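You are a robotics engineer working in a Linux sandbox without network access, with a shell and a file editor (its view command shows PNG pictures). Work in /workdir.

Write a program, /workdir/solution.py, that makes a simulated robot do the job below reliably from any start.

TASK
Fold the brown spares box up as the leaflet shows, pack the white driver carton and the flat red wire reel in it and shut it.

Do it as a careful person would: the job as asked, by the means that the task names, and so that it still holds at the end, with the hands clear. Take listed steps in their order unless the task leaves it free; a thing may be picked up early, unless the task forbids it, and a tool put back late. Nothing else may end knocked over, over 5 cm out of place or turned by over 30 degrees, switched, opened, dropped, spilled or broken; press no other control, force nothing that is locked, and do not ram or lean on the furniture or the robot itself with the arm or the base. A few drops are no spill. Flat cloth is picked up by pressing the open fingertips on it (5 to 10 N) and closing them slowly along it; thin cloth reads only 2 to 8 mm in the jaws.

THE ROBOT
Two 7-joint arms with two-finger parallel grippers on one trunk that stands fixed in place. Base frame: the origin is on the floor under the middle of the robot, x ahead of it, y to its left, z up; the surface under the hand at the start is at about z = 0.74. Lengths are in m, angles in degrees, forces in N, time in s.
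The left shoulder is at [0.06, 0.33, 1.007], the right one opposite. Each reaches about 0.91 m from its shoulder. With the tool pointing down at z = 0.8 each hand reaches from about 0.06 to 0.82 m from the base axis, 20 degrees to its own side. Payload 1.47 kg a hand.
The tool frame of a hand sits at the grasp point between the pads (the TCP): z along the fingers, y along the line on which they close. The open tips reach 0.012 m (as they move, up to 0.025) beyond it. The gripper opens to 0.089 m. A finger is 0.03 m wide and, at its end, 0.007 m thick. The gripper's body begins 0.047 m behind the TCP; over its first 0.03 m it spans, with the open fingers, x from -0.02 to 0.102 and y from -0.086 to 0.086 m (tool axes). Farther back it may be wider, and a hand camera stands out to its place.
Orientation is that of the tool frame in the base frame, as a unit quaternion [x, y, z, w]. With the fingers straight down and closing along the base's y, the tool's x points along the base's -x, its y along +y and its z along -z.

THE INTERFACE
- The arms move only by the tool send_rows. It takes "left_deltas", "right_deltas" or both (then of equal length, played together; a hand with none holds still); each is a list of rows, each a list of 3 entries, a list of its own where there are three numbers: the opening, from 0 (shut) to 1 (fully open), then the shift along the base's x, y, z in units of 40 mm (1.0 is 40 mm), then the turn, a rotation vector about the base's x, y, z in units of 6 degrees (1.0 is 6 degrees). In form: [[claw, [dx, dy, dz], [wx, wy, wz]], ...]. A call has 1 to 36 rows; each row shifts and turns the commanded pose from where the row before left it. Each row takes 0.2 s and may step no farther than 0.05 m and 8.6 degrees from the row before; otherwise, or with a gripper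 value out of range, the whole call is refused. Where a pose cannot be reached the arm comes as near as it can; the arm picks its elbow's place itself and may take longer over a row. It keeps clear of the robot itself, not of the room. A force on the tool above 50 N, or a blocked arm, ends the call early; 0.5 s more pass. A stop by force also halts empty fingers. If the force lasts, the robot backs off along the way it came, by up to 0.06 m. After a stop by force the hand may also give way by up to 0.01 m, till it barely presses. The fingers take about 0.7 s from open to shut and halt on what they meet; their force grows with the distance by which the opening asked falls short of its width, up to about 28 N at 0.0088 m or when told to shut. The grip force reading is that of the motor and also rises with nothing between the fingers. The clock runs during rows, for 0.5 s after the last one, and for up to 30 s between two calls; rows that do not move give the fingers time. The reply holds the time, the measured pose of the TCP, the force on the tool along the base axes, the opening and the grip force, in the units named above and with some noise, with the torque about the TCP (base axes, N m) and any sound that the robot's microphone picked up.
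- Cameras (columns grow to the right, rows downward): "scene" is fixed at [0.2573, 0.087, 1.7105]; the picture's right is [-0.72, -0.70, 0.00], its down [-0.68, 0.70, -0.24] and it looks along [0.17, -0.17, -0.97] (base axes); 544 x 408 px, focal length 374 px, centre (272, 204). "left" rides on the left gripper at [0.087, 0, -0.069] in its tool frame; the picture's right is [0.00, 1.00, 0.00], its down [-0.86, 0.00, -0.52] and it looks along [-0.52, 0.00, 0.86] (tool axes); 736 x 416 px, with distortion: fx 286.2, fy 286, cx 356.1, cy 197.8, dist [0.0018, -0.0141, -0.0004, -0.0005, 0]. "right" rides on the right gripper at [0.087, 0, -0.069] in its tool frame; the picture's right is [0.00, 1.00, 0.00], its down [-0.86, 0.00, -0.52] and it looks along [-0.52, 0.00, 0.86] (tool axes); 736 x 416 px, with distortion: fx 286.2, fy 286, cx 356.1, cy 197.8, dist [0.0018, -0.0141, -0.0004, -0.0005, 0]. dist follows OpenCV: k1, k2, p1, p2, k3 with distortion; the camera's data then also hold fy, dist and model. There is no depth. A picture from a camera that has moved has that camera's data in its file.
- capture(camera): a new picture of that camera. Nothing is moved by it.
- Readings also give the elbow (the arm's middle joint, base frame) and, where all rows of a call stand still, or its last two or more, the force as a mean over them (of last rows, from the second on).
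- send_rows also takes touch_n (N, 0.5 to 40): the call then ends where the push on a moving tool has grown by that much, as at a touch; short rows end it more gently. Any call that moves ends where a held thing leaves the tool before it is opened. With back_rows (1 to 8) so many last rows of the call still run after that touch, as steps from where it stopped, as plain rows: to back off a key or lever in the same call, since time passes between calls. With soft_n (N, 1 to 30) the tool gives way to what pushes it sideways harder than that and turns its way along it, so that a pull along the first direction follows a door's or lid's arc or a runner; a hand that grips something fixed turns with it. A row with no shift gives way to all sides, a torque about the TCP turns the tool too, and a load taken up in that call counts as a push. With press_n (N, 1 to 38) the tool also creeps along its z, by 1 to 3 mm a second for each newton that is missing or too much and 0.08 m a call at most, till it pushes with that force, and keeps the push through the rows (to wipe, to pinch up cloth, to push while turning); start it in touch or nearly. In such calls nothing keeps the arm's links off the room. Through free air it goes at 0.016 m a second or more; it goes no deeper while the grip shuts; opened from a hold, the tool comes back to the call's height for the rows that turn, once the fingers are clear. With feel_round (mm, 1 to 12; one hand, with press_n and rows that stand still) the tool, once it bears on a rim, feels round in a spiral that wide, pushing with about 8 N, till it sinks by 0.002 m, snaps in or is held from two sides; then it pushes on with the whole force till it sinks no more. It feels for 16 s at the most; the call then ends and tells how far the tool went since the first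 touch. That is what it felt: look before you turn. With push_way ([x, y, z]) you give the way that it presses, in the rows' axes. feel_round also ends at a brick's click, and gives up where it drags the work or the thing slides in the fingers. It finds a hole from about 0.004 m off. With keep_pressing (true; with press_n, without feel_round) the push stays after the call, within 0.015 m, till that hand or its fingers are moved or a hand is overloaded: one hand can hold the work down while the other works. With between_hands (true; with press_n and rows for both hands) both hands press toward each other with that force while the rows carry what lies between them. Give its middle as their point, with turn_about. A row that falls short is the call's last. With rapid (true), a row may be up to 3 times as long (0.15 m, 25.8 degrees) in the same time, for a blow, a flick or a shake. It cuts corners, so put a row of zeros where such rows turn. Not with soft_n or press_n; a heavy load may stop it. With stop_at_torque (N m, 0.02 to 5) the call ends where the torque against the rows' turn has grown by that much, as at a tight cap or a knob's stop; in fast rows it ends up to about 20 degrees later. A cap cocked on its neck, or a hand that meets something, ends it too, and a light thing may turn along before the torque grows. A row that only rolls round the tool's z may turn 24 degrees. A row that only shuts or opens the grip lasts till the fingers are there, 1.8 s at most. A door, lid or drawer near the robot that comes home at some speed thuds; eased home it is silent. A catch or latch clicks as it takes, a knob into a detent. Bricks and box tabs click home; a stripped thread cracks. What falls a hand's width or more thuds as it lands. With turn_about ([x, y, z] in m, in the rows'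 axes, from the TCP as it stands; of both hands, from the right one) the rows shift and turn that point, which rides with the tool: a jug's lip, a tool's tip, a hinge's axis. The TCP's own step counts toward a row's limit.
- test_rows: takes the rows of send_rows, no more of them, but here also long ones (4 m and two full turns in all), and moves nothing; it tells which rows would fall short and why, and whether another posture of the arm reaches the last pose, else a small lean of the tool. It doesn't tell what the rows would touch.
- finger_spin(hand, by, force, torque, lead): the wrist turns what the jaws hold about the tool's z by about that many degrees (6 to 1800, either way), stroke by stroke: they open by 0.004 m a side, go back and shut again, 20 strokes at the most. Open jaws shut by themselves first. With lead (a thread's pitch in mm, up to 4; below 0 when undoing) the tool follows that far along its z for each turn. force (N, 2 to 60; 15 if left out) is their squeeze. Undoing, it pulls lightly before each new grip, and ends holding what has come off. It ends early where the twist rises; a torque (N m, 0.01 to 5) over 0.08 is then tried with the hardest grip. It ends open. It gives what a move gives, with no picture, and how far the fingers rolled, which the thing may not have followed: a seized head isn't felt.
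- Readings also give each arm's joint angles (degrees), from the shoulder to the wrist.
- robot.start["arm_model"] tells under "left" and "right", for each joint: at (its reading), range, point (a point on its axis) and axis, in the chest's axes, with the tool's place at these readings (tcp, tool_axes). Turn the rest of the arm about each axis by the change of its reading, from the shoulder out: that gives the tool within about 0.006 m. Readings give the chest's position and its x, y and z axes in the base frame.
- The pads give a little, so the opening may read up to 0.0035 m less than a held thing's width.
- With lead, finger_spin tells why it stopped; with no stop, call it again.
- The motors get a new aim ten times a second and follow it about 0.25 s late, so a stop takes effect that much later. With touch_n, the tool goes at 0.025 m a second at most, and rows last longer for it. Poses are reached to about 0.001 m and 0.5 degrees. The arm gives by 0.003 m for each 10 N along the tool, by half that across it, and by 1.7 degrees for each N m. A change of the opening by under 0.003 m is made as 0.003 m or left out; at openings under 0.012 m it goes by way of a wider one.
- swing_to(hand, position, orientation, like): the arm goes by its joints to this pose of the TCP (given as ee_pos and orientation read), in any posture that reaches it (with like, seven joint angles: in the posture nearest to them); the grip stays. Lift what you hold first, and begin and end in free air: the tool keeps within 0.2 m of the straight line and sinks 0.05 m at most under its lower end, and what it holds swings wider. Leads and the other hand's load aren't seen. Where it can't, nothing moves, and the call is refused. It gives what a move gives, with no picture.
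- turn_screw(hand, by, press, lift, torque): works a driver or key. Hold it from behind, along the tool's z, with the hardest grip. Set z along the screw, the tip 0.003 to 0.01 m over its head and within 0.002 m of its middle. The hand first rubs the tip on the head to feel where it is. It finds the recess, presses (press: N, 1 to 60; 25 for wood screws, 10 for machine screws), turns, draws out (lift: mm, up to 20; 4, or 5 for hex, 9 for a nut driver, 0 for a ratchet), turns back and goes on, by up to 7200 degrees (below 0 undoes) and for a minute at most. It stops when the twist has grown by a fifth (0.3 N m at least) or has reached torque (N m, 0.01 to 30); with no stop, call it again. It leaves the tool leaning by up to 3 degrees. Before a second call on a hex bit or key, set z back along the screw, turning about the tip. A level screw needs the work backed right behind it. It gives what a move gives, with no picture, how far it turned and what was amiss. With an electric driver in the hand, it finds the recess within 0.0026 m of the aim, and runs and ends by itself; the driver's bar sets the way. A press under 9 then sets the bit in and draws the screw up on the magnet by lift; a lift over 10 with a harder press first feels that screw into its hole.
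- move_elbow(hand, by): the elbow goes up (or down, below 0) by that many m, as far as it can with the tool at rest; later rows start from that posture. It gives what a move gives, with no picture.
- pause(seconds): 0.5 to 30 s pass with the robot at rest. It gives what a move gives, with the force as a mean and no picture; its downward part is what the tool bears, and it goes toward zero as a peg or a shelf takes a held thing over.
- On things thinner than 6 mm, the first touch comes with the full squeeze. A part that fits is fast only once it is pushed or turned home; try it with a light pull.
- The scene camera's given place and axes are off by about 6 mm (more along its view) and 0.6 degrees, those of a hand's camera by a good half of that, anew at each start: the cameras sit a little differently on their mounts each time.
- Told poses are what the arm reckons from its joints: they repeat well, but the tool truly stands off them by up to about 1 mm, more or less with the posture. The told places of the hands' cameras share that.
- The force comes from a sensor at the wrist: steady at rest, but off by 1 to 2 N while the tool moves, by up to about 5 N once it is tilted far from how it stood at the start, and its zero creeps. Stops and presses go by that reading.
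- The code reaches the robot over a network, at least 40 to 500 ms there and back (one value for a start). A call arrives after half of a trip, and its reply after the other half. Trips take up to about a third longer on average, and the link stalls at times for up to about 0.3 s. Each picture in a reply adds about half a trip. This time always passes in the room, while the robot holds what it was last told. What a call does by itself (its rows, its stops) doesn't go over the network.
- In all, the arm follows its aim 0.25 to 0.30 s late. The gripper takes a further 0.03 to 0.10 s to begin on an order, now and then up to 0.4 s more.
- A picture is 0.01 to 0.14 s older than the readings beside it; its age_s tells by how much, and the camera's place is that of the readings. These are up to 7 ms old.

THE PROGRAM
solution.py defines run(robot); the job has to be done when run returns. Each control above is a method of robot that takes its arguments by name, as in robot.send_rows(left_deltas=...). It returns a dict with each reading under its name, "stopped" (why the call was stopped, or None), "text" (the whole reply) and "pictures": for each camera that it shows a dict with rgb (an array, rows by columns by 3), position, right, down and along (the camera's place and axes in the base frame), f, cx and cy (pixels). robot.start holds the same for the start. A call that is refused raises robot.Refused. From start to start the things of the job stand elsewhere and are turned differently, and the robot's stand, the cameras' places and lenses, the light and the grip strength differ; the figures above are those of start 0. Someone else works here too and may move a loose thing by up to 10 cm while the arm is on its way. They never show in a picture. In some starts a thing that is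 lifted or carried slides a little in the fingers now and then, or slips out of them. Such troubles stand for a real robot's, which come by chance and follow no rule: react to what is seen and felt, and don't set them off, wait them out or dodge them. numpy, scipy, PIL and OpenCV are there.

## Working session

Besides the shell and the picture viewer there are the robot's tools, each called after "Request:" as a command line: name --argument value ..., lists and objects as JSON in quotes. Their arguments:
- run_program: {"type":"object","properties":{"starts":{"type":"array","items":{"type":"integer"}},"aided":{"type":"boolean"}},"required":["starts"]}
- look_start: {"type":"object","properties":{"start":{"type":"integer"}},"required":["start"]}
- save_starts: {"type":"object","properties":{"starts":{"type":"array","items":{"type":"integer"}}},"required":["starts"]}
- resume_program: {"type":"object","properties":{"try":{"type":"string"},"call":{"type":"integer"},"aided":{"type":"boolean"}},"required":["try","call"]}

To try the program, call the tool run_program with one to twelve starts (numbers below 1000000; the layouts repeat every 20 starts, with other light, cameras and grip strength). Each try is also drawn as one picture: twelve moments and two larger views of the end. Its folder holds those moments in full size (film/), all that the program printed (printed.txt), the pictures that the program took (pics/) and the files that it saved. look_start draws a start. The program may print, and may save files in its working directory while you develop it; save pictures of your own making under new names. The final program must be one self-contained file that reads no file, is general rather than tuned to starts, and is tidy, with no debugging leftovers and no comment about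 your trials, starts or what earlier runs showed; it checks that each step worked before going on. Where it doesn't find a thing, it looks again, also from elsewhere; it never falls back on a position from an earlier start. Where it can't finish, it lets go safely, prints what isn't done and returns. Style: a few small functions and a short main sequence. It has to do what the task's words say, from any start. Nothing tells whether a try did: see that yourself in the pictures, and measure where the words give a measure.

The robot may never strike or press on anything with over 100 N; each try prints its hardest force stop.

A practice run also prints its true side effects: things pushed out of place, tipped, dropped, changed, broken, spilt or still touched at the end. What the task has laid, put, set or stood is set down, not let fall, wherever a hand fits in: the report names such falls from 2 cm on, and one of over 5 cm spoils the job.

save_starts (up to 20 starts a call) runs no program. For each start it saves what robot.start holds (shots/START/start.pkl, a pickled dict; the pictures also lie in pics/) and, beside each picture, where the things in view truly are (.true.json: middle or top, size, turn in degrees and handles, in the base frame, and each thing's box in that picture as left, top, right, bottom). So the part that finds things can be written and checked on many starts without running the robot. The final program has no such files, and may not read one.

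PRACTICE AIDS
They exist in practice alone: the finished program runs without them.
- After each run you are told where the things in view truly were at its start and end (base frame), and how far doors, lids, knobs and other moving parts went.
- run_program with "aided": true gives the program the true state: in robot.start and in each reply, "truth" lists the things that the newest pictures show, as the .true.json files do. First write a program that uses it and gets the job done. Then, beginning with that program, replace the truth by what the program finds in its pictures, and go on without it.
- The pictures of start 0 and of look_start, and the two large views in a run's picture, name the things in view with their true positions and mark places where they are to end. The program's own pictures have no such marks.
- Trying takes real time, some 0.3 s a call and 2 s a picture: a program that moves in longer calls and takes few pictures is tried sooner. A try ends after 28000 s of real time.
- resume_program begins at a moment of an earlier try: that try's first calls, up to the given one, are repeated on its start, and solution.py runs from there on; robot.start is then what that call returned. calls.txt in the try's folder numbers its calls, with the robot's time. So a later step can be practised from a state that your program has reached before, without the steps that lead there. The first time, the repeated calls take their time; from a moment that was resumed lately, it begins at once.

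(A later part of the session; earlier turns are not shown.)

Request:
run_program --starts '[0,1,3,4,11]' --aided true

```text
start 0: the program ran to its end; ended at 1119 s after 513 calls; force stops 0; side effects: none; picture: runs/059_start0/film.png
truly, at the start (base frame, m): brown spares box middle [0.463, -0.128, 0.741], turned 169.0 degrees; white driver carton middle [0.403, 0.142, 0.748], turned -105.0 degrees; brown spares box inside top [0.462, -0.13, 0.743], turned 169.0 degrees; flat red wire reel middle [0.507, 0.115, 0.748], turned -106.0 degrees; blue workshop t-shirt middle [0.628, 0.308, 0.784], its own corners (two of the hem, then the upper outer ends) [[0.722, 0.316, 0.744], [0.618, 0.289, 0.742], [0.708, 0.437, 0.752], [0.697, 0.248, 0.741]], the middle of its top edge [0.517, 0.34, 0.744], 12% lying open; brown spares box inner wall middle [0.495, 0.034, 0.741], turned to -0.0 degrees (shut 90.0, open 0.0); brown spares box wall top middle [0.489, 0.005, 0.741], turned to -0.0 degrees (shut 90.0, open 0.0); brown spares box back wall middle [0.443, -0.23, 0.741], turned to -0.0 degrees (shut 90.0, open 0.0); brown spares box right back ear middle [0.326, -0.206, 0.741], turned to 0.0 degrees (shut 90.0, open 0.0); brown spares box lid middle [0.423, -0.327, 0.741], turned to 0.0 degrees (shut 90.0, open 0.0); brown spares box front wall middle [0.483, -0.026, 0.741], turned to -0.0 degrees (shut 90.0, open 0.0); brown spares box right lid wing middle [0.317, -0.31, 0.741], turned to 0.0 degrees (shut 90.0, open 0.0); brown spares box right front ear middle [0.366, -0.004, 0.741], turned to -0.0 degrees (shut 90.0, open 0.0); brown spares box right side middle [0.346, -0.105, 0.741], turned to -0.0 degrees (shut 90.0, open 0.0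); brown spares box left back ear middle [0.56, -0.252, 0.741], turned to 0.0 degrees (shut 90.0, open 0.0); brown spares box left lid wing middle [0.529, -0.352, 0.741], turned to 0.0 degrees (shut 90.0, open 0.0)
truly, at the end (base frame, m): brown spares box middle [0.442, 0.089, 0.741], turned -180.0 degrees; brown spares box lid middle [0.442, 0.081, 0.798], turned to 91.0 degrees (shut 90.0, open 0.0); brown spares box wall top middle [0.442, 0.162, 0.797], turned to 88.8 degrees (shut 90.0, open 0.0); brown spares box lid flap middle [0.442, 0.154, 0.777], turned to 88.6 degrees (shut 90.0, open 0.0); brown spares box right side middle [0.35, 0.089, 0.769], turned to 89.1 degrees (shut 90.0, open 0.0); brown spares box inner wall middle [0.442, 0.158, 0.77], turned to 90.4 degrees (shut 90.0, open 0.0); brown spares box back wall middle [0.442, 0.011, 0.769], turned to 87.6 degrees (shut 90.0, open 0.0); brown spares box front wall middle [0.442, 0.165, 0.769], turned to 89.5 degrees (shut 90.0, open 0.0); brown spares box left lid wing middle [0.529, 0.085, 0.777], turned to 88.0 degrees (shut 90.0, open 0.0); brown spares box left back ear middle [0.504, 0.015, 0.769], turned to 89.4 degrees (shut 90.0, open 0.0); brown spares box left side middle [0.534, 0.089, 0.769], turned to 89.1 degrees (shut 90.0, open 0.0); box leaflet middle [0.733, -0.211, 0.873], turned -94.0 degrees; blue workshop t-shirt middle [0.628, 0.307, 0.783], its own corners (two of the hem, then the upper outer ends) [[0.722, 0.316, 0.744], [0.618, 0.289, 0.742], [0.707, 0.438, 0.752], [0.697, 0.248, 0.741]], the middle of its top edge [0.517, 0.34, 0.744], 12% lying open
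truly, parts that move: brown spares box inner wall turns from 90 (shut) to 0 (open) degrees: -0 at the start, -7.3 to 100.9 on the way, 90.4 at the end; brown spares box wall top turns from 90 (shut) to 0 (open) degrees: -0 at the start, -0 to 108.9 on the way, 88.8 at the end; brown spares box back wall turns from 90 (shut) to 0 (open) degrees: -0 at the start, -0.2 to 90.5 on the way, 87.6 at the end; brown spares box right back ear turns from 90 (shut) to 0 (open) degrees: 0 at the start, -7.5 to 161.1 on the way, 89.4 at the end; brown spares box lid turns from 90 (shut) to 0 (open) degrees: 0 at the start, -0.2 to 91 on the way, 91 at the end; brown spares box front wall turns from 90 (shut) to 0 (open) degrees: -0 at the start, -0 to 91 on the way, 89.5 at the end; brown spares box right lid wing turns from 90 (shut) to 0 (open) degrees: 0 at the start, 0 to 163 on the way, 88 at the end; brown spares box right front ear turns from 90 (shut) to 0 (open) degrees: -0 at the start, -7.5 to 160 on the way, 89.6 at the end

start 1: the program ran to its end; ended at 1048 s after 514 calls; force stops 0; side effects: none; picture: runs/059_start1/film.png
truly, at the start (base frame, m): brown spares box middle [0.452, -0.155, 0.741], turned 175.0 degrees; white driver carton middle [0.385, 0.108, 0.748], turned 44.0 degrees; brown spares box inside top [0.452, -0.157, 0.743], turned 175.0 degrees; flat red wire reel middle [0.51, 0.082, 0.748], turned -85.0 degrees; brown spares box inner wall middle [0.466, 0.01, 0.741], turned to -0.0 degrees (shut 90.0, open 0.0); brown spares box back wall middle [0.444, -0.259, 0.741], turned to -0.0 degrees (shut 90.0, open 0.0); brown spares box right side middle [0.334, -0.146, 0.741], turned to -0.0 degrees (shut 90.0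, open 0.0); blue workshop t-shirt middle [0.628, 0.308, 0.784], its own corners (two of the hem, then the upper outer ends) [[0.722, 0.316, 0.744], [0.618, 0.289, 0.742], [0.708, 0.437, 0.752], [0.697, 0.248, 0.741]], the middle of its top edge [0.517, 0.34, 0.744], 12% lying open; brown spares box right back ear middle [0.325, -0.248, 0.741], turned to 0.0 degrees (shut 90.0, open 0.0); brown spares box wall top middle [0.464, -0.021, 0.741], turned to -0.0 degrees (shut 90.0, open 0.0); brown spares box front wall middle [0.461, -0.051, 0.741], turned to -0.0 degrees (shut 90.0, open 0.0); brown spares box left side middle [0.571, -0.165, 0.741], turned to -0.0 degrees (shut 90.0, open 0.0); brown spares box right front ear middle [0.342, -0.043, 0.741], turned to -0.0 degrees (shut 90.0, open 0.0); brown spares box left back ear middle [0.563, -0.267, 0.741], turned to 0.0 degrees (shut 90.0, open 0.0); brown spares box lid middle [0.436, -0.358, 0.741], turned to 0.0 degrees (shut 90.0, open 0.0); brown spares box left front ear middle [0.58, -0.063, 0.741], turned to -0.0 degrees (shut 90.0, open 0.0)
truly, at the end (base frame, m): brown spares box middle [0.417, 0.076, 0.741], turned -179.0 degrees; brown spares box lid middle [0.417, 0.069, 0.795], turned to 93.3 degrees (shut 90.0, open 0.0); brown spares box wall top middle [0.415, 0.15, 0.797], turned to 87.9 degrees (shut 90.0, open 0.0); brown spares box right lid wing middle [0.329, 0.07, 0.774], turned to 88.1 degrees (shut 90.0, open 0.0); brown spares box right side middle [0.325, 0.075, 0.769], turned to 89.4 degrees (shut 90.0, open 0.0); brown spares box lid flap middle [0.416, 0.141, 0.771], turned to 86.5 degrees (shut 90.0, open 0.0); brown spares box inner wall middle [0.416, 0.146, 0.77], turned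 to 91.4 degrees (shut 90.0, open 0.0); brown spares box back wall middle [0.418, -0.002, 0.769], turned to 87.8 degrees (shut 90.0, open 0.0); brown spares box front wall middle [0.415, 0.153, 0.769], turned to 89.5 degrees (shut 90.0, open 0.0); brown spares box left lid wing middle [0.504, 0.073, 0.774], turned to 88.1 degrees (shut 90.0, open 0.0); brown spares box left back ear middle [0.48, 0.004, 0.769], turned to 89.6 degrees (shut 90.0, open 0.0); brown spares box left side middle [0.508, 0.078, 0.769], turned to 89.4 degrees (shut 90.0, open 0.0); box leaflet middle [0.723, -0.129, 0.873], turned -84.0 degrees; blue workshop t-shirt middle [0.628, 0.308, 0.784], its own corners (two of the hem, then the upper outer ends) [[0.722, 0.316, 0.744], [0.618, 0.289, 0.742], [0.708, 0.437, 0.752], [0.697, 0.248, 0.741]], the middle of its top edge [0.517, 0.34, 0.744], 12% lying open
truly, parts that move: brown spares box inner wall turns from 90 (shut) to 0 (open) degrees: -0 at the start, -7.2 to 108.9 on the way, 91.4 at the end; brown spares box back wall turns from 90 (shut) to 0 (open) degrees: -0 at the start, -0.3 to 90.5 on the way, 87.8 at the end; brown spares box right side turns from 90 (shut) to 0 (open) degrees: -0 at the start, -0 to 138.6 on the way, 89.4 at the end; brown spares box right back ear turns from 90 (shut) to 0 (open) degrees: 0 at the start, -8 to 157.8 on the way, 89.6 at the end; brown spares box wall top turns from 90 (shut) to 0 (open) degrees: -0 at the start, -0 to 109 on the way, 87.9 at the end; brown spares box front wall turns from 90 (shut) to 0 (open) degrees: -0 at the start, -0 to 90.8 on the way, 89.5 at the end; brown spares box left side turns from 90 (shut) to 0 (open) degrees: -0 at the start, -0 to 141.8 on the way,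 89.4 at the end; brown spares box right front ear turns from 90 (shut) to 0 (open) degrees: -0 at the start, -8 to 162.8 on the way, 89.6 at the end

start 3: the program ran to its end; ended at 1196 s after 610 calls; force stops 2, the hardest at 50 N; side effects: none; picture: runs/059_start3/film.png
truly, at the start (base frame, m): brown spares box middle [0.41, -0.131, 0.741], turned -179.0 degrees; white driver carton middle [0.314, 0.166, 0.748], turned 118.0 degrees; brown spares box inside top [0.41, -0.133, 0.743], turned -179.0 degrees; flat red wire reel middle [0.443, 0.146, 0.748], turned -95.0 degrees; blue workshop t-shirt middle [0.578, 0.358, 0.784], its own corners (two of the hem, then the upper outer ends) [[0.672, 0.366, 0.744], [0.568, 0.339, 0.742], [0.658, 0.487, 0.752], [0.647, 0.298, 0.741]], the middle of its top edge [0.467, 0.39, 0.744], 12% lying open; brown spares box left front ear middle [0.527, -0.026, 0.741], turned to -0.0 degrees (shut 90.0, open 0.0); brown spares box right side middle [0.291, -0.134, 0.741], turned to -0.0 degrees (shut 90.0, open 0.0); brown spares box inner wall middle [0.407, 0.034, 0.741], turned to -0.0 degrees (shut 90.0, open 0.0); brown spares box back wall middle [0.412, -0.236, 0.741], turned to -0.0 degrees (shut 90.0, open 0.0); brown spares box right back ear middle [0.293, -0.236, 0.741], turned to 0.0 degrees (shut 90.0, open 0.0); brown spares box front wall middle [0.408, -0.027, 0.741], turned to -0.0 degrees (shut 90.0, open 0.0); brown spares box right front ear middle [0.289, -0.031, 0.741], turned to -0.0 degrees (shut 90.0, open 0.0); brown spares box wall top middle [0.407, 0.004, 0.741], turned to -0.0 degrees (shut 90.0, open 0.0); brown spares box left side middle [0.529, -0.129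, 0.741], turned to -0.0 degrees (shut 90.0, open 0.0); brown spares box left back ear middle [0.531, -0.231, 0.741], turned to 0.0 degrees (shut 90.0, open 0.0); brown spares box lid middle [0.414, -0.335, 0.741], turned to 0.0 degrees (shut 90.0, open 0.0)
truly, at the end (base frame, m): brown spares box middle [0.397, 0.096, 0.741], turned -179.0 degrees; brown spares box lid middle [0.397, 0.088, 0.798], turned to 90.9 degrees (shut 90.0, open 0.0); brown spares box wall top middle [0.396, 0.169, 0.797], turned to 88.6 degrees (shut 90.0, open 0.0); brown spares box right lid wing middle [0.309, 0.092, 0.777], turned to 88.0 degrees (shut 90.0, open 0.0); brown spares box lid flap middle [0.396, 0.161, 0.777], turned to 88.7 degrees (shut 90.0, open 0.0); brown spares box right side middle [0.305, 0.095, 0.769], turned to 89.1 degrees (shut 90.0, open 0.0); brown spares box inner wall middle [0.396, 0.165, 0.77], turned to 90.7 degrees (shut 90.0, open 0.0); brown spares box back wall middle [0.398, 0.018, 0.769], turned to 87.6 degrees (shut 90.0, open 0.0); brown spares box front wall middle [0.396, 0.173, 0.769], turned to 89.5 degrees (shut 90.0, open 0.0); brown spares box left lid wing middle [0.485, 0.093, 0.777], turned to 88.0 degrees (shut 90.0, open 0.0); brown spares box left back ear middle [0.46, 0.023, 0.769], turned to 89.4 degrees (shut 90.0, open 0.0); brown spares box left side middle [0.489, 0.097, 0.769], turned to 89.1 degrees (shut 90.0, open 0.0); box leaflet middle [0.677, -0.207, 0.873], turned -88.0 degrees; blue workshop t-shirt middle [0.578, 0.358, 0.784], its own corners (two of the hem, then the upper outer ends) [[0.672, 0.366, 0.744], [0.568, 0.339, 0.742], [0.658, 0.487, 0.752], [0.647, 0.298, 0.741]], the middle of its top edge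 [0.467, 0.39, 0.744], 12% lying open
truly, parts that move: brown spares box left front ear turns from 90 (shut) to 0 (open) degrees: -0 at the start, -17.9 to 161.6 on the way, 89.6 at the end; brown spares box right side turns from 90 (shut) to 0 (open) degrees: -0 at the start, -0 to 139.1 on the way, 89.1 at the end; brown spares box inner wall turns from 90 (shut) to 0 (open) degrees: -0 at the start, -5.8 to 109.8 on the way, 90.7 at the end; brown spares box back wall turns from 90 (shut) to 0 (open) degrees: -0 at the start, -0.2 to 90.5 on the way, 87.6 at the end; brown spares box right back ear turns from 90 (shut) to 0 (open) degrees: 0 at the start, -9 to 162.2 on the way, 89.4 at the end; brown spares box front wall turns from 90 (shut) to 0 (open) degrees: -0 at the start, -0 to 90.9 on the way, 89.5 at the end; brown spares box right front ear turns from 90 (shut) to 0 (open) degrees: -0 at the start, -9 to 162.3 on the way, 89.6 at the end; brown spares box wall top turns from 90 (shut) to 0 (open) degrees: -0 at the start, -0 to 109.3 on the way, 88.6 at the end

start 4: the program ran to its end; ended at 1114 s after 593 calls; force stops 2, the hardest at 50 N; side effects: none; picture: runs/059_start4/film.png
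truly, at the start (base frame, m): brown spares box middle [0.458, -0.166, 0.741], turned -172.0 degrees; white driver carton middle [0.4, 0.123, 0.748], turned 112.0 degrees; brown spares box inside top [0.458, -0.167, 0.743], turned -172.0 degrees; flat red wire reel middle [0.503, 0.099, 0.748], turned -79.0 degrees; brown spares box lid middle [0.486, -0.367, 0.741], turned to 0.0 degrees (shut 90.0, open 0.0); brown spares box left lid wing middle [0.594, -0.355, 0.741], turned to 0.0 degrees (shut 90.0, open 0.0); brown spares box back wall middle [0.473, -0.269, 0.741], turned to -0.0 degrees (shut 90.0, open 0.0); brown spares box left back ear middle [0.59, -0.251, 0.741], turned to 0.0 degrees (shut 90.0, open 0.0); brown spares box lid flap middle [0.499, -0.46, 0.741], turned to 0.0 degrees (shut 90.0, open 0.0); brown spares box right lid wing middle [0.38, -0.385, 0.741], turned to 0.0 degrees (shut 90.0, open 0.0); brown spares box inner wall middle [0.435, -0.002, 0.741], turned to -0.0 degrees (shut 90.0, open 0.0); brown spares box right back ear middle [0.354, -0.284, 0.741], turned to 0.0 degrees (shut 90.0, open 0.0); brown spares box left side middle [0.576, -0.149, 0.741], turned to -0.0 degrees (shut 90.0, open 0.0); brown spares box wall top middle [0.439, -0.032, 0.741], turned to -0.0 degrees (shut 90.0, open 0.0); box leaflet middle [0.724, -0.13, 0.873], turned -75.0 degrees; brown spares box front wall middle [0.444, -0.062, 0.741], turned to -0.0 degrees (shut 90.0, open 0.0)
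truly, at the end (base frame, m): brown spares box middle [0.445, 0.098, 0.741], turned 179.0 degrees; brown spares box lid middle [0.445, 0.091, 0.796], turned to 92.5 degrees (shut 90.0, open 0.0); brown spares box wall top middle [0.447, 0.171, 0.797], turned to 88.8 degrees (shut 90.0, open 0.0); brown spares box right lid wing middle [0.358, 0.096, 0.775], turned to 88.0 degrees (shut 90.0, open 0.0); brown spares box lid flap middle [0.447, 0.163, 0.773], turned to 87.3 degrees (shut 90.0, open 0.0); brown spares box right side middle [0.354, 0.1, 0.769], turned to 89.3 degrees (shut 90.0, open 0.0); brown spares box inner wall middle [0.447, 0.168, 0.77], turned to 90.4 degrees (shut 90.0, open 0.0); brown spares box back wall middle [0.443, 0.02, 0.769], turned to 87.7 degrees (shut 90.0, open 0.0); brown spares box front wall middle [0.447, 0.175, 0.769], turned to 89.5 degrees (shut 90.0, open 0.0); brown spares box left lid wing middle [0.533, 0.092, 0.775], turned to 88.0 degrees (shut 90.0, open 0.0); brown spares box left side middle [0.537, 0.096, 0.769], turned to 89.3 degrees (shut 90.0, open 0.0); blue workshop t-shirt middle [0.628, 0.307, 0.783], its own corners (two of the hem, then the upper outer ends) [[0.722, 0.316, 0.744], [0.618, 0.289, 0.742], [0.707, 0.438, 0.752], [0.697, 0.248, 0.741]], the middle of its top edge [0.517, 0.34, 0.744], 12% lying open; box leaflet middle [0.752, -0.129, 0.873], turned -82.0 degrees
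truly, parts that move: brown spares box lid turns from 90 (shut) to 0 (open) degrees: 0 at the start, -0.2 to 92.5 on the way, 92.5 at the end; brown spares box left lid wing turns from 90 (shut) to 0 (open) degrees: 0 at the start, 0 to 164 on the way, 88 at the end; brown spares box back wall turns from 90 (shut) to 0 (open) degrees: -0 at the start, -0.3 to 90.5 on the way, 87.7 at the end; brown spares box left back ear turns from 90 (shut) to 0 (open) degrees: 0 at the start, -13.9 to 158.1 on the way, 89.5 at the end; brown spares box lid flap turns from 90 (shut) to 0 (open) degrees: 0 at the start, 0 to 117.9 on the way, 87.3 at the end; brown spares box right lid wing turns from 90 (shut) to 0 (open) degrees: 0 at the start, 0 to 160 on the way, 88 at the end; brown spares box inner wall turns from 90 (shut) to 0 (open) degrees: -0 at the start, -5.6 to 99.5 on the way, 90.4 at the end; brown spares box right back ear turns from 90 (shut) to 0 (open) degrees: 0 at the start, -5.6 to 163.4 on the way, 89.5 at the end

start 11: the program ran to its end; ended at 1268 s after 622 calls; force stops 0; side effects: none; picture: runs/059_start11/film.png
truly, at the start (base frame, m): brown spares box middle [0.402, -0.114, 0.741], turned 155.0 degrees; white driver carton middle [0.301, 0.177, 0.748], turned -15.0 degrees; brown spares box inside top [0.401, -0.116, 0.743], turned 155.0 degrees; flat red wire reel middle [0.415, 0.142, 0.748], turned -90.0 degrees; brown spares box inner wall middle [0.473, 0.036, 0.741], turned to -0.0 degrees (shut 90.0, open 0.0); brown spares box back wall middle [0.357, -0.208, 0.741], turned to -0.0 degrees (shut 90.0, open 0.0); brown spares box left back ear middle [0.466, -0.258, 0.741], turned to 0.0 degrees (shut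 90.0, open 0.0); brown spares box left side middle [0.51, -0.165, 0.741], turned to -0.0 degrees (shut 90.0, open 0.0); blue workshop t-shirt middle [0.578, 0.358, 0.784], its own corners (two of the hem, then the upper outer ends) [[0.672, 0.366, 0.744], [0.568, 0.339, 0.742], [0.658, 0.487, 0.752], [0.647, 0.298, 0.741]], the middle of its top edge [0.467, 0.39, 0.744], 12% lying open; brown spares box right front ear middle [0.338, 0.03, 0.741], turned to -0.0 degrees (shut 90.0, open 0.0); brown spares box wall top middle [0.46, 0.008, 0.741], turned to -0.0 degrees (shut 90.0, open 0.0); box leaflet middle [0.669, -0.181, 0.873], turned -96.0 degrees; brown spares box front wall middle [0.446, -0.02, 0.741], turned to -0.0 degrees (shut 90.0, open 0.0); brown spares box lid middle [0.315, -0.298, 0.741], turned to 0.0 degrees (shut 90.0, open 0.0); brown spares box left lid wing middle [0.411, -0.347, 0.741], turned to 0.0 degrees (shut 90.0, open 0.0); brown spares box left front ear middle [0.553, -0.072, 0.741], turned to -0.0 degrees (shut 90.0, open 0.0)
truly, at the end (base frame, m): brown spares box middle [0.421, 0.092, 0.741], turned 176.0 degrees; white driver carton middle [0.326, 0.325, 0.748], turned 0.0 degrees; brown spares box inside top [0.421, 0.09, 0.743], turned 176.0 degrees; flat red wire reel middle [0.327, 0.441, 0.748], turned -73.0 degrees; brown spares box inner wall middle [0.427, 0.167, 0.799], turned to 89.1 degrees (shut 90.0, open 0.0); brown spares box wall top middle [0.429, 0.194, 0.794], turned to 23.4 degrees (shut 90.0, open 0.0); brown spares box front wall middle [0.428, 0.181, 0.766], turned to 62.5 degrees (shut 90.0, open 0.0); brown spares box left back ear middle [0.518, 0.008, 0.78], turned to 83.6 degrees (shut 90.0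, open 0.0); brown spares box right back ear middle [0.313, 0.023, 0.78], turned to 83.8 degrees (shut 90.0, open 0.0); brown spares box back wall middle [0.414, -0.012, 0.743], turned to 3.8 degrees (shut 90.0, open 0.0); brown spares box right front ear middle [0.317, 0.201, 0.762], turned to 17.9 degrees (shut 90.0, open 0.0); brown spares box left front ear middle [0.541, 0.184, 0.762], turned to 17.5 degrees (shut 90.0, open 0.0); brown spares box left side middle [0.537, 0.083, 0.754], turned to 26.8 degrees (shut 90.0, open 0.0); brown spares box right side middle [0.305, 0.101, 0.754], turned to 26.4 degrees (shut 90.0, open 0.0); brown spares box lid middle [0.406, -0.111, 0.748], turned to -1.7 degrees (shut 90.0, open 0.0); brown spares box left lid wing middle [0.514, -0.122, 0.748], turned to 0.1 degrees (shut 90.0, open 0.0)
truly, parts that move: brown spares box inner wall turns from 90 (shut) to 0 (open) degrees: -0 at the start, -0.8 to 147.6 on the way, 89.1 at the end; brown spares box back wall turns from 90 (shut) to 0 (open) degrees: -0 at the start, -0.3 to 24.7 on the way, 3.8 at the end; brown spares box left back ear turns from 90 (shut) to 0 (open) degrees: 0 at the start, -13.8 to 159.2 on the way, 83.6 at the end; brown spares box left side turns from 90 (shut) to 0 (open) degrees: -0 at the start, -0 to 141.4 on the way, 26.8 at the end; brown spares box right front ear turns from 90 (shut) to 0 (open) degrees: -0 at the start, -8.9 to 159.9 on the way, 17.9 at the end; brown spares box wall top turns from 90 (shut) to 0 (open) degrees: -0 at the start, -0 to 59.9 on the way, 23.4 at the end; brown spares box front wall turns from 90 (shut) to 0 (open) degrees: -0 at the start, -0.1 to 109.8 on the way, 62.5 at the end; brown spares box lid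 turns from 90 (shut) to 0 (open) degrees: 0 at the start, -1.7 to 0.2 on the way, -1.7 at the end
```

```bash
cd /workdir; ./sm 059
```

```text
== 059_start0 0:0 1:41 2:106 3:140 4:159 5:192 6:209 7:241 8:271 9:296 10:337 11:351 12:422 13:438 14:476 
The box is folded, packed and shut.
== 059_start1 0:0 1:41 2:106 3:140 4:159 5:192 6:209 7:241 8:271 9:295 10:336 11:353 12:424 13:440 14:478 
The box is folded, packed and shut.
140 shot<look MOVED leaflet [ 3. -1. 0.]
Trying again: the tabs did not click into their slots.
Trying again: the tabs did not click into their slots.
Stopped: the tabs did not click into their slots. Not done: lock front wall, lift flap, fold back wall, fold wings, right box, pack, shut lid.
== 059_start11 0:0 1:41 2:106 3:140 4:159 5:192 6:209 7:241 8:271 8:387 8:511 
140 shot<look MOVED leaflet [ 3. -1. 0.]
Trying again: the tabs did not click into their slots.
Trying again: the tabs did not click into their slots.
Stopped: the tabs did not click into their slots. Not done: lock front wall, lift flap, fold back wall, fold wings, right box, pack, shut lid.
== 059_start3 0:0 1:41 2:106 2:145 2:185 3:219 4:238 5:271 6:288 7:320 8:350 9:374 10:415 11:434 12:520 13:536 14:574 
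127 push<pry r [-157.3 19.5 0.1] F[-0.4 -0.2 -0.5] g0.0 STOP the force on the tool passed its limit at 50
Trying again: the right arm ran into something.
167 push<pry r [-156.9 17.6 0.1] F[-0.4 0.1 -0.2] g0.0 STOP the force on the tool passed its limit at 50
Trying again: the right arm ran into something.
219 shot<look MOVED leaflet [ 8. -1. 0.]
* pry False
The box is folded, packed and shut.
== 059_start4 0:0 1:42 2:107 2:146 2:185 3:219 4:238 5:271 6:288 7:320 8:350 9:374 10:415 11:432 12:503 13:519 14:557 
128 push<pry r [-157.5 19.7 0.2] F[ 0.7 -0.5 0.3] g0.0 STOP the force on the tool passed its limit at 50
Trying again: the right arm ran into something.
167 push<pry r [-158.4 20. 0.1] F[0.6 0. 0.1] g0.0 STOP the force on the tool passed its limit at 50
Trying again: the right arm ran into something.
251 shot<look MOVED leaflet [9. 2. 0.]
271 shot<look MOVED leaflet [19. -1. 0.]
The box is folded, packed and shut.
```

```bash
cd /workdir && ./lp 059_start11 . 900 | awk '/#STEP 7/,/^29[0-9]/' | cut -c1-140; ./lp 059_start3 . 900 | awk '/^12[0-9]/||/^16[2-7]/||/^20[0-9]/' | cut -c1-140;
```

```text
#STEP 7 raise_front_wall 241
243 fold_panel l [ 0. 102.5 169.2] F[ 0.3 -0.2 -0.2] g0.0
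246 shot TRUE fs=85 ns=83 box(401,22,0.0)
* fit_box (402.4,22.0,-0.2) 813 ns=83 fs=84
* fit_angle wall top -4.5
* fit_box (402.4,22.4,-0.3) 851 ns=83 wt=-6 fs=84
247 fold_panel l [ -0.2 212.9 119.4] F[0.2 0.2 0.4] g0.0
248 pry l [ 0.4 211. 25.3] F[-0. 0.2 0.4] g0.0
249 feel l [ -0.6 211.9 7.4] F[-0.3 0.5 0. ] g0.0
250 feel l [ -0.2 211.6 0.2] F[-0.3 0.4 -0.1] g0.0 STOP touch
251 pry l [ -0.3 209. 0.1] F[ 0.1 0.5 -0.1] g0.0 STOP touch
252 pry l [ -0.1 206.7 -0.2] F[-2.4 0.4 4.4] g0.0
253 push l [ 0.1 205.5 0.4] F[ 0.7 12.2 1.6] g0.0
254 push l [ 0.1 190.3 45.6] F[0.4 8.3 3.4] g0.0
255 pry l [ 0.2 210.8 36.3] F[-0.1 0.3 0. ] g0.0
* pry True
256 bend l [ -0.1 213.1 16. ] F[-0.2 0.2 0.3] g0.0
257 bend l [ -0.6 212. 4.9] F[-0.1 0.1 0. ] g0.0
258 bend l [ 0.8 121.8 41.9] F[-0. 3.3 1.1] g0.0
259 bend l [ 0.6 176.8 111.5] F[-0.1 0.3 0.3] g0.0
261 fold_panel l [ 0.2 101.1 169.6] F[-0.5 0.5 0.3] g0.0
264 shot TRUE iw=49.4 fs=85 ns=83 wt=12.8 box(403,19,0.0)
* fit_box (403.7,17.5,-0.3) 733 ns=83 fs=84
* fit_angle wall top 57.0
* fit_box (403.8,19.0,-0.3) 776 ns=83 wt=59 fs=84
265 straddle l [ 0.4 150.4 76.1] F[-0.2 0.1 0.2] g69.9
266 feel l [ 0.3 149.9 31.3] F[-0.1 0.2 0.3] g69.9
267 pinch l [ -0.5 136.4 25.2] F[-0.6 5.8 3.2] g2.9
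268 raise_front_wall l [-0.6 97.5 80.4] F[-8.9 11.5 19.7] g3.1
269 raise_front_wall l [ -0.3 119.1 81.9] F[-0.1 0.4 0.3] g80.3
#STEP 8 lock_front_wall 271
272 roll_inner_wall l [ 0.5 173.8 58. ] F[-1.3 0.6 -0.2] g48.1
273 roll_inner_wall l [ 0.1 107.4 59. ] F[-0.1 2.2 1.3] g47.6
274 roll_inner_wall l [-0.6 56.7 58.2] F[-0.6 2.6 0.2] g48.1
275 roll_inner_wall l [ 0.2 55.4 54.2] F[-0. 1.4 2. ] g48.1
276 roll_inner_wall l [ 0.3 54.2 48.7] F[0.1 0.7 2.6] g48.1
277 roll_inner_wall l [ 0.2 53. 39.7] F[-0.3 0.4 3.6] g48.1
278 roll_inner_wall l [ 0.2 53.9 33.7] F[-0. 0.6 2.4] g45.5 STOP left
279 roll_inner_wall l [ 0.3 55.1 31.9] F[-0.2 -0.3 3.3] g45.2
280 roll_inner_wall l [ 0.6 57.8 26.9] F[ 1.8 -0.1 0.4] g39.5 STOP left
281 roll_inner_wall l [ 0. 57.6 24.9] F[-1.1 -0.5 4.6] g39.5
282 roll_inner_wall l [ 0.7 61.4 20.8] F[-0.8 -1.4 6.3] g32.5
283 roll_inner_wall l [ 0.5 65.3 17. ] F[-1.1 -1.8 3.9] g24.7
284 roll_inner_wall l [ 0.5 72.5 13.3] F[-1.7 7.5 10.1] g9.1
285 roll_inner_wall l [ 0.5 71.8 12.9] F[ 0. -1.2 5.2] g10.9
286 roll_inner_wall l [ 0.8 70.1 13.2] F[-1.4 -5.7 5.7] g14.3
287 roll_inner_wall l [ 1.1 73.1 12.6] F[-0.7 -1. 6. ] g9.1
288 grip l [ 0.6 72.6 13. ] F[-0.4 -1.6 1.7] g24.4
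289 seat_tabs l [-0.4 72.1 20.3] F[-0.9 -1.7 -0.2] g24.4
290 seat_tabs l [-0.1 73.2 19.8] F[-2.4 -2.9 1.1] g9.1
120 shot TRUE box(412,-134,1.0)
121 fold_panel r [-168.9 19.9 119.4] F[-0.6 0. -0.5] g0.0
122 pry r [-167.4 20.1 25.6] F[-0.6 -0.2 0. ] g0.0
123 feel r [-167.4 20.1 6.3] F[-0.5 -0.4 0. ] g0.0
124 feel r [-167.7 20.1 0.1] F[-0.7 0.1 -0.2] g0.0 STOP touch
125 pry r [-165.1 20.2 0. ] F[-0.6 0.1 -0.2] g0.0 STOP touch
126 pry r [-163.1 19.5 0.6] F[-0.5 -0.2 0.1] g0.0
127 push r [-157.3 19.5 0.1] F[-0.4 -0.2 -0.5] g0.0 STOP the force on the tool passed its limit at 50
128 grip r [-158.2 19.1 0.1] F[-0.5 -0.1 -0.2] g0.0
162 feel r [-168. 20.3 6.1] F[-0.5 0.3 0.1] g0.0
163 feel r [-167.6 21. 0.1] F[ 0.1 -0.7 1.6] g0.0 STOP touch
164 pry r [-164.3 20.9 0.2] F[-1. 0.2 0.1] g0.0 STOP touch
165 pry r [-161.5 20.8 0. ] F[-1.9 -0.3 1.1] g0.0
166 push r [-158.2 18.8 -0.1] F[-13.1 -2.3 6.7] g0.0
167 push r [-156.9 17.6 0.1] F[-0.4 0.1 -0.2] g0.0 STOP the force on the tool passed its limit at 50
200 fold_panel r [-168.6 20.1 121. ] F[-0.5 -0.2 -0.1] g0.0
201 pry r [-167.7 19.5 24.5] F[-0.4 0.2 0. ] g0.0
202 feel r [-167.3 20.4 6.6] F[-0.2 0.1 0.1] g0.0
203 feel r [-167.6 20.7 0.1] F[-0.6 0. 0.2] g0.0 STOP touch
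204 pry r [-166.6 20.9 0. ] F[-0.5 0. 0.1] g0.0 STOP touch
205 pry r [-164.7 20.5 -0.1] F[-0.3 -0.7 0.8] g0.0
206 push r [-159.6 19.6 -0.1] F[-14.3 0.6 8.6] g0.0
207 push r [-136.9 19. 41.4] F[-8. -1.4 3.1] g0.0
208 pry r [-167.2 21. 34.6] F[-0.4 0.1 0. ] g0.0
209 bend r [-168. 20.8 16.5] F[-0.3 0. 0. ] g0.0
```

```bash
cd /workdir && wc -l src/*.py && cat src/a_base.py
```

```text
  214 src/a_base.py
  262 src/b_see.py
  607 src/c_steps.py
   79 src/dbg.py
 1162 total
"""Fold the spares box, pack the driver carton and the wire reel in it, and shut it.

Lengths are in mm, angles in degrees, forces in N; heights count from the table.
In the box's own frame the origin is the middle of its floor, x runs from the near side
to the far side and y from the lid to the front wall.
"""
from collections import namedtuple

import cv2
import numpy as np
from scipy.ndimage import map_coordinates
from scipy.optimize import minimize
from scipy.spatial.transform import Rotation

TABLE_Z = 740
OPEN = 88.7
UP = np.array([0, 0, 1.0])

Pose = namedtuple('Pose', 'tcp axes gap')


class Trouble(Exception):
    """A step did not work."""


# ---------------------------------------------------------------- geometry

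def vec(*parts):
    return np.array(parts, float)


def sin(angle):
    return np.sin(np.radians(angle))


def cos(angle):
    return np.cos(np.radians(angle))


def wrap(angle, period=360):
    return (angle + period / 2) % period - period / 2


def rotation(vector):
    return Rotation.from_rotvec(vector, degrees=True)


def tool(heading, lean=0, side=90):
    """Fingers down, the camera towards `heading`, the wrist leaning towards `side`."""
    upright = rotation(heading * UP) * rotation([180, 0, 0])
    return rotation(lean * vec(-sin(side), cos(side), 0)) * upright


def tip_reach(gap):
    """How far the fingertips stand out beyond the TCP."""
    return np.sqrt(55 ** 2 - (gap / 2 - 9) ** 2) - 30


class Place(namedtuple('Place', 'x y yaw')):
    """A frame on the table."""

    def way(self, direction):
        return rotation(self.yaw * UP).apply(direction)

    def point(self, local):
        return self.way(local) + [self.x, self.y, 0]

    def local(self, point):
        return rotation(-self.yaw * UP).apply(point - vec(self.x, self.y, 0))

    def child(self, x, y, yaw=0):
        return Place(*self.point([x, y, 0])[:2], self.yaw + yaw)

    def distance(self, other):
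        return np.hypot(self.x - other.x, self.y - other.y)

    def tips(self, point, axes, gap=0, corner=(0, 0)):
        """The pose that has the fingertips' middle, or a `corner` off it, at this point."""
        axes = rotation(self.yaw * UP) * axes
        return Pose(self.point(point) - axes.apply([*corner, tip_reach(gap)]), axes, gap)


BASE = Place(0, 0, 0)


# ---------------------------------------------------------------- hands

class Hand:
    def __init__(self, job, side):
        self.job, self.side = job, side
        self.sign = 1 if side == 'left' else -1
        self.gap = min(self.opening(), OPEN)
        self.mount = np.zeros(6)
        self.commanded, self.pressing = None, False

    def read(self, name):
        return np.array(self.job.reply[f'{self.side}_{name}'], float)

    def opening(self):
        return 1000 * float(self.read('opening'))

    def pose(self):
        tcp = 1000 * self.read('ee_pos') - TABLE_Z * UP
        return Pose(tcp, Rotation.from_quat(self.read('orientation')), self.gap)

    def tip(self, corner=(0, 0)):
        tcp, axes, _ = self.pose()
        return tcp + axes.apply([*corner, tip_reach(self.opening())])

    def loaded(self):
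        return np.linalg.norm(self.read('ft_force')) > 2

    def aim(self, shift=(0, 0, 0), gap=None):
        """The commanded pose, from which the arm gives way under load, plus a shift."""
        tcp, axes, _ = self.commanded or self.pose()
        if self.loaded() and not self.commanded:
            tcp = tcp - axes.apply(axes.inv().apply(self.read('ft_force')) * [0.15, 0.15, 0.33])
        return Pose(tcp + shift, axes, self.gap if gap is None else gap)

    def path(self, poses, step, turn):
        path = [self.aim()]
        for goal in poses:
            start = path[-1]
            shift = goal.tcp - start.tcp
            swing = (goal.axes * start.axes.inv()).as_rotvec(degrees=True)
            count = 1 + int(max(np.linalg.norm(shift) / step, np.linalg.norm(swing) / turn))
            path += [Pose(start.tcp + k * shift, rotation(k * swing) * start.axes,
                          start.gap + k * (goal.gap - start.gap))
                     for k in np.arange(1, count + 1) / count]
        return path

    def send(self, path, options):
        rows = [[float(np.clip(b.gap / OPEN, 0, 1)), ((b.tcp - a.tcp) / 40).tolist(),
                 ((b.axes * a.axes.inv()).as_rotvec(degrees=True) / 6).tolist()]
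                for a, b in zip(path, path[1:])]
        releases = self.loaded() and path[-1].gap > path[0].gap
        reply = self.job.call('send_rows', **{self.side + '_deltas': rows}, **options)
        stop, self.gap = reply['stopped'] or '', path[-1].gap
        self.pressing = 'keep_pressing' in options and not stop
        known = not stop and 'press_n' not in options
        self.commanded = path[-1] if known and (releases or self.loaded()) else None
        if 'blocked' in stop or 'limit' in stop and 'touch_n' not in options:
            raise Trouble(f'the {self.side} arm ran into something')
        if not stop and 'out of reach' in reply['text']:
            if np.linalg.norm(self.pose().tcp - path[-1].tcp) > 12:
                raise Trouble(f'the {self.side} arm cannot reach its place')
        return stop

    def go(self, *poses, step=30, turn=8, still=0, **options):
        """Move through the poses; returns why the move ended early, or ''."""
        path = self.path(poses, step, turn)
        path += path[-1:] * still
        while len(path) > 1:
            stop = self.send(path[:37], options)
            if 'held thing left' in stop:
                here = self.pose().tcp
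                reached = np.argmin([np.linalg.norm(pose.tcp - here) for pose in path[1:37]])
                path = self.path(path[1 + reached:], step, turn)
            elif stop:
                return stop
            else:
                path = path[36:]
        return ''

    def shape(self, *poses, **options):
        """Move through the poses, settling at each."""
        for pose in poses:
            self.go(pose, **options)

    def feel(self, pose, force=4, step=1.2):
        """Creep to the pose; true if something is touched on the way."""
        return 'force' in self.go(pose, step=step, touch_n=force)

    def lower(self, pose):
        """Creep to a pose that should be free."""
        if self.feel(pose, 10, step=3):
            raise Trouble(f'the {self.side} hand met something on its way down')

    def push(self, force, way, *poses, **options):
        self.go(*poses or [self.aim()], press_n=force, push_way=list(map(float, way)), **options)

    def grip(self, gap):
        self.go(self.aim(gap=gap), still=4)
        return self.opening()

    def rise(self, height=110):
        tcp, axes, gap = self.pose()
        lift = max(height - self.tip()[2], 0)
        self.shape(*(Pose(tcp + z * UP, axes, gap) for z in sorted({min(lift, 15), lift})))

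    def swing(self, pose):
        """Go by the joints, into the posture with the elbow up."""
        wrist = pose.tcp - 250 * pose.axes.apply(UP)
        ahead, inward = wrist[0] - 60, 330 - self.sign * wrist[1]
        bearing, reach = np.degrees(np.arctan2(inward, ahead)), np.hypot(ahead, inward)
        x, y, _ = pose.axes.apply([1, 0, 0])
        like = [bearing, np.interp(reach, [200, 700], [-45, 60]), 0,
                np.interp(reach, [200, 700], [165, 40]), 0, 70,
                wrap(bearing + self.sign * np.degrees(np.arctan2(y, x)))]
        self.commanded = None
        self.job.call('swing_to', hand=self.side, like=list(map(float, like)),
                      position=((pose.tcp + TABLE_Z * UP) / 1000).tolist(),
                      orientation=pose.axes.as_quat().tolist())

    def tuck_elbow(self):
        """Bring the elbow up, away from the wall."""
        if abs(self.read('elbow')[1]) > 0.36:
            self.job.call('move_elbow', hand=self.side, by=0.1)

    def shot(self):
        self.go(self.aim())
        return Shot(self.job.call('capture', camera=self.side)['pictures'][self.side], self.mount)
```

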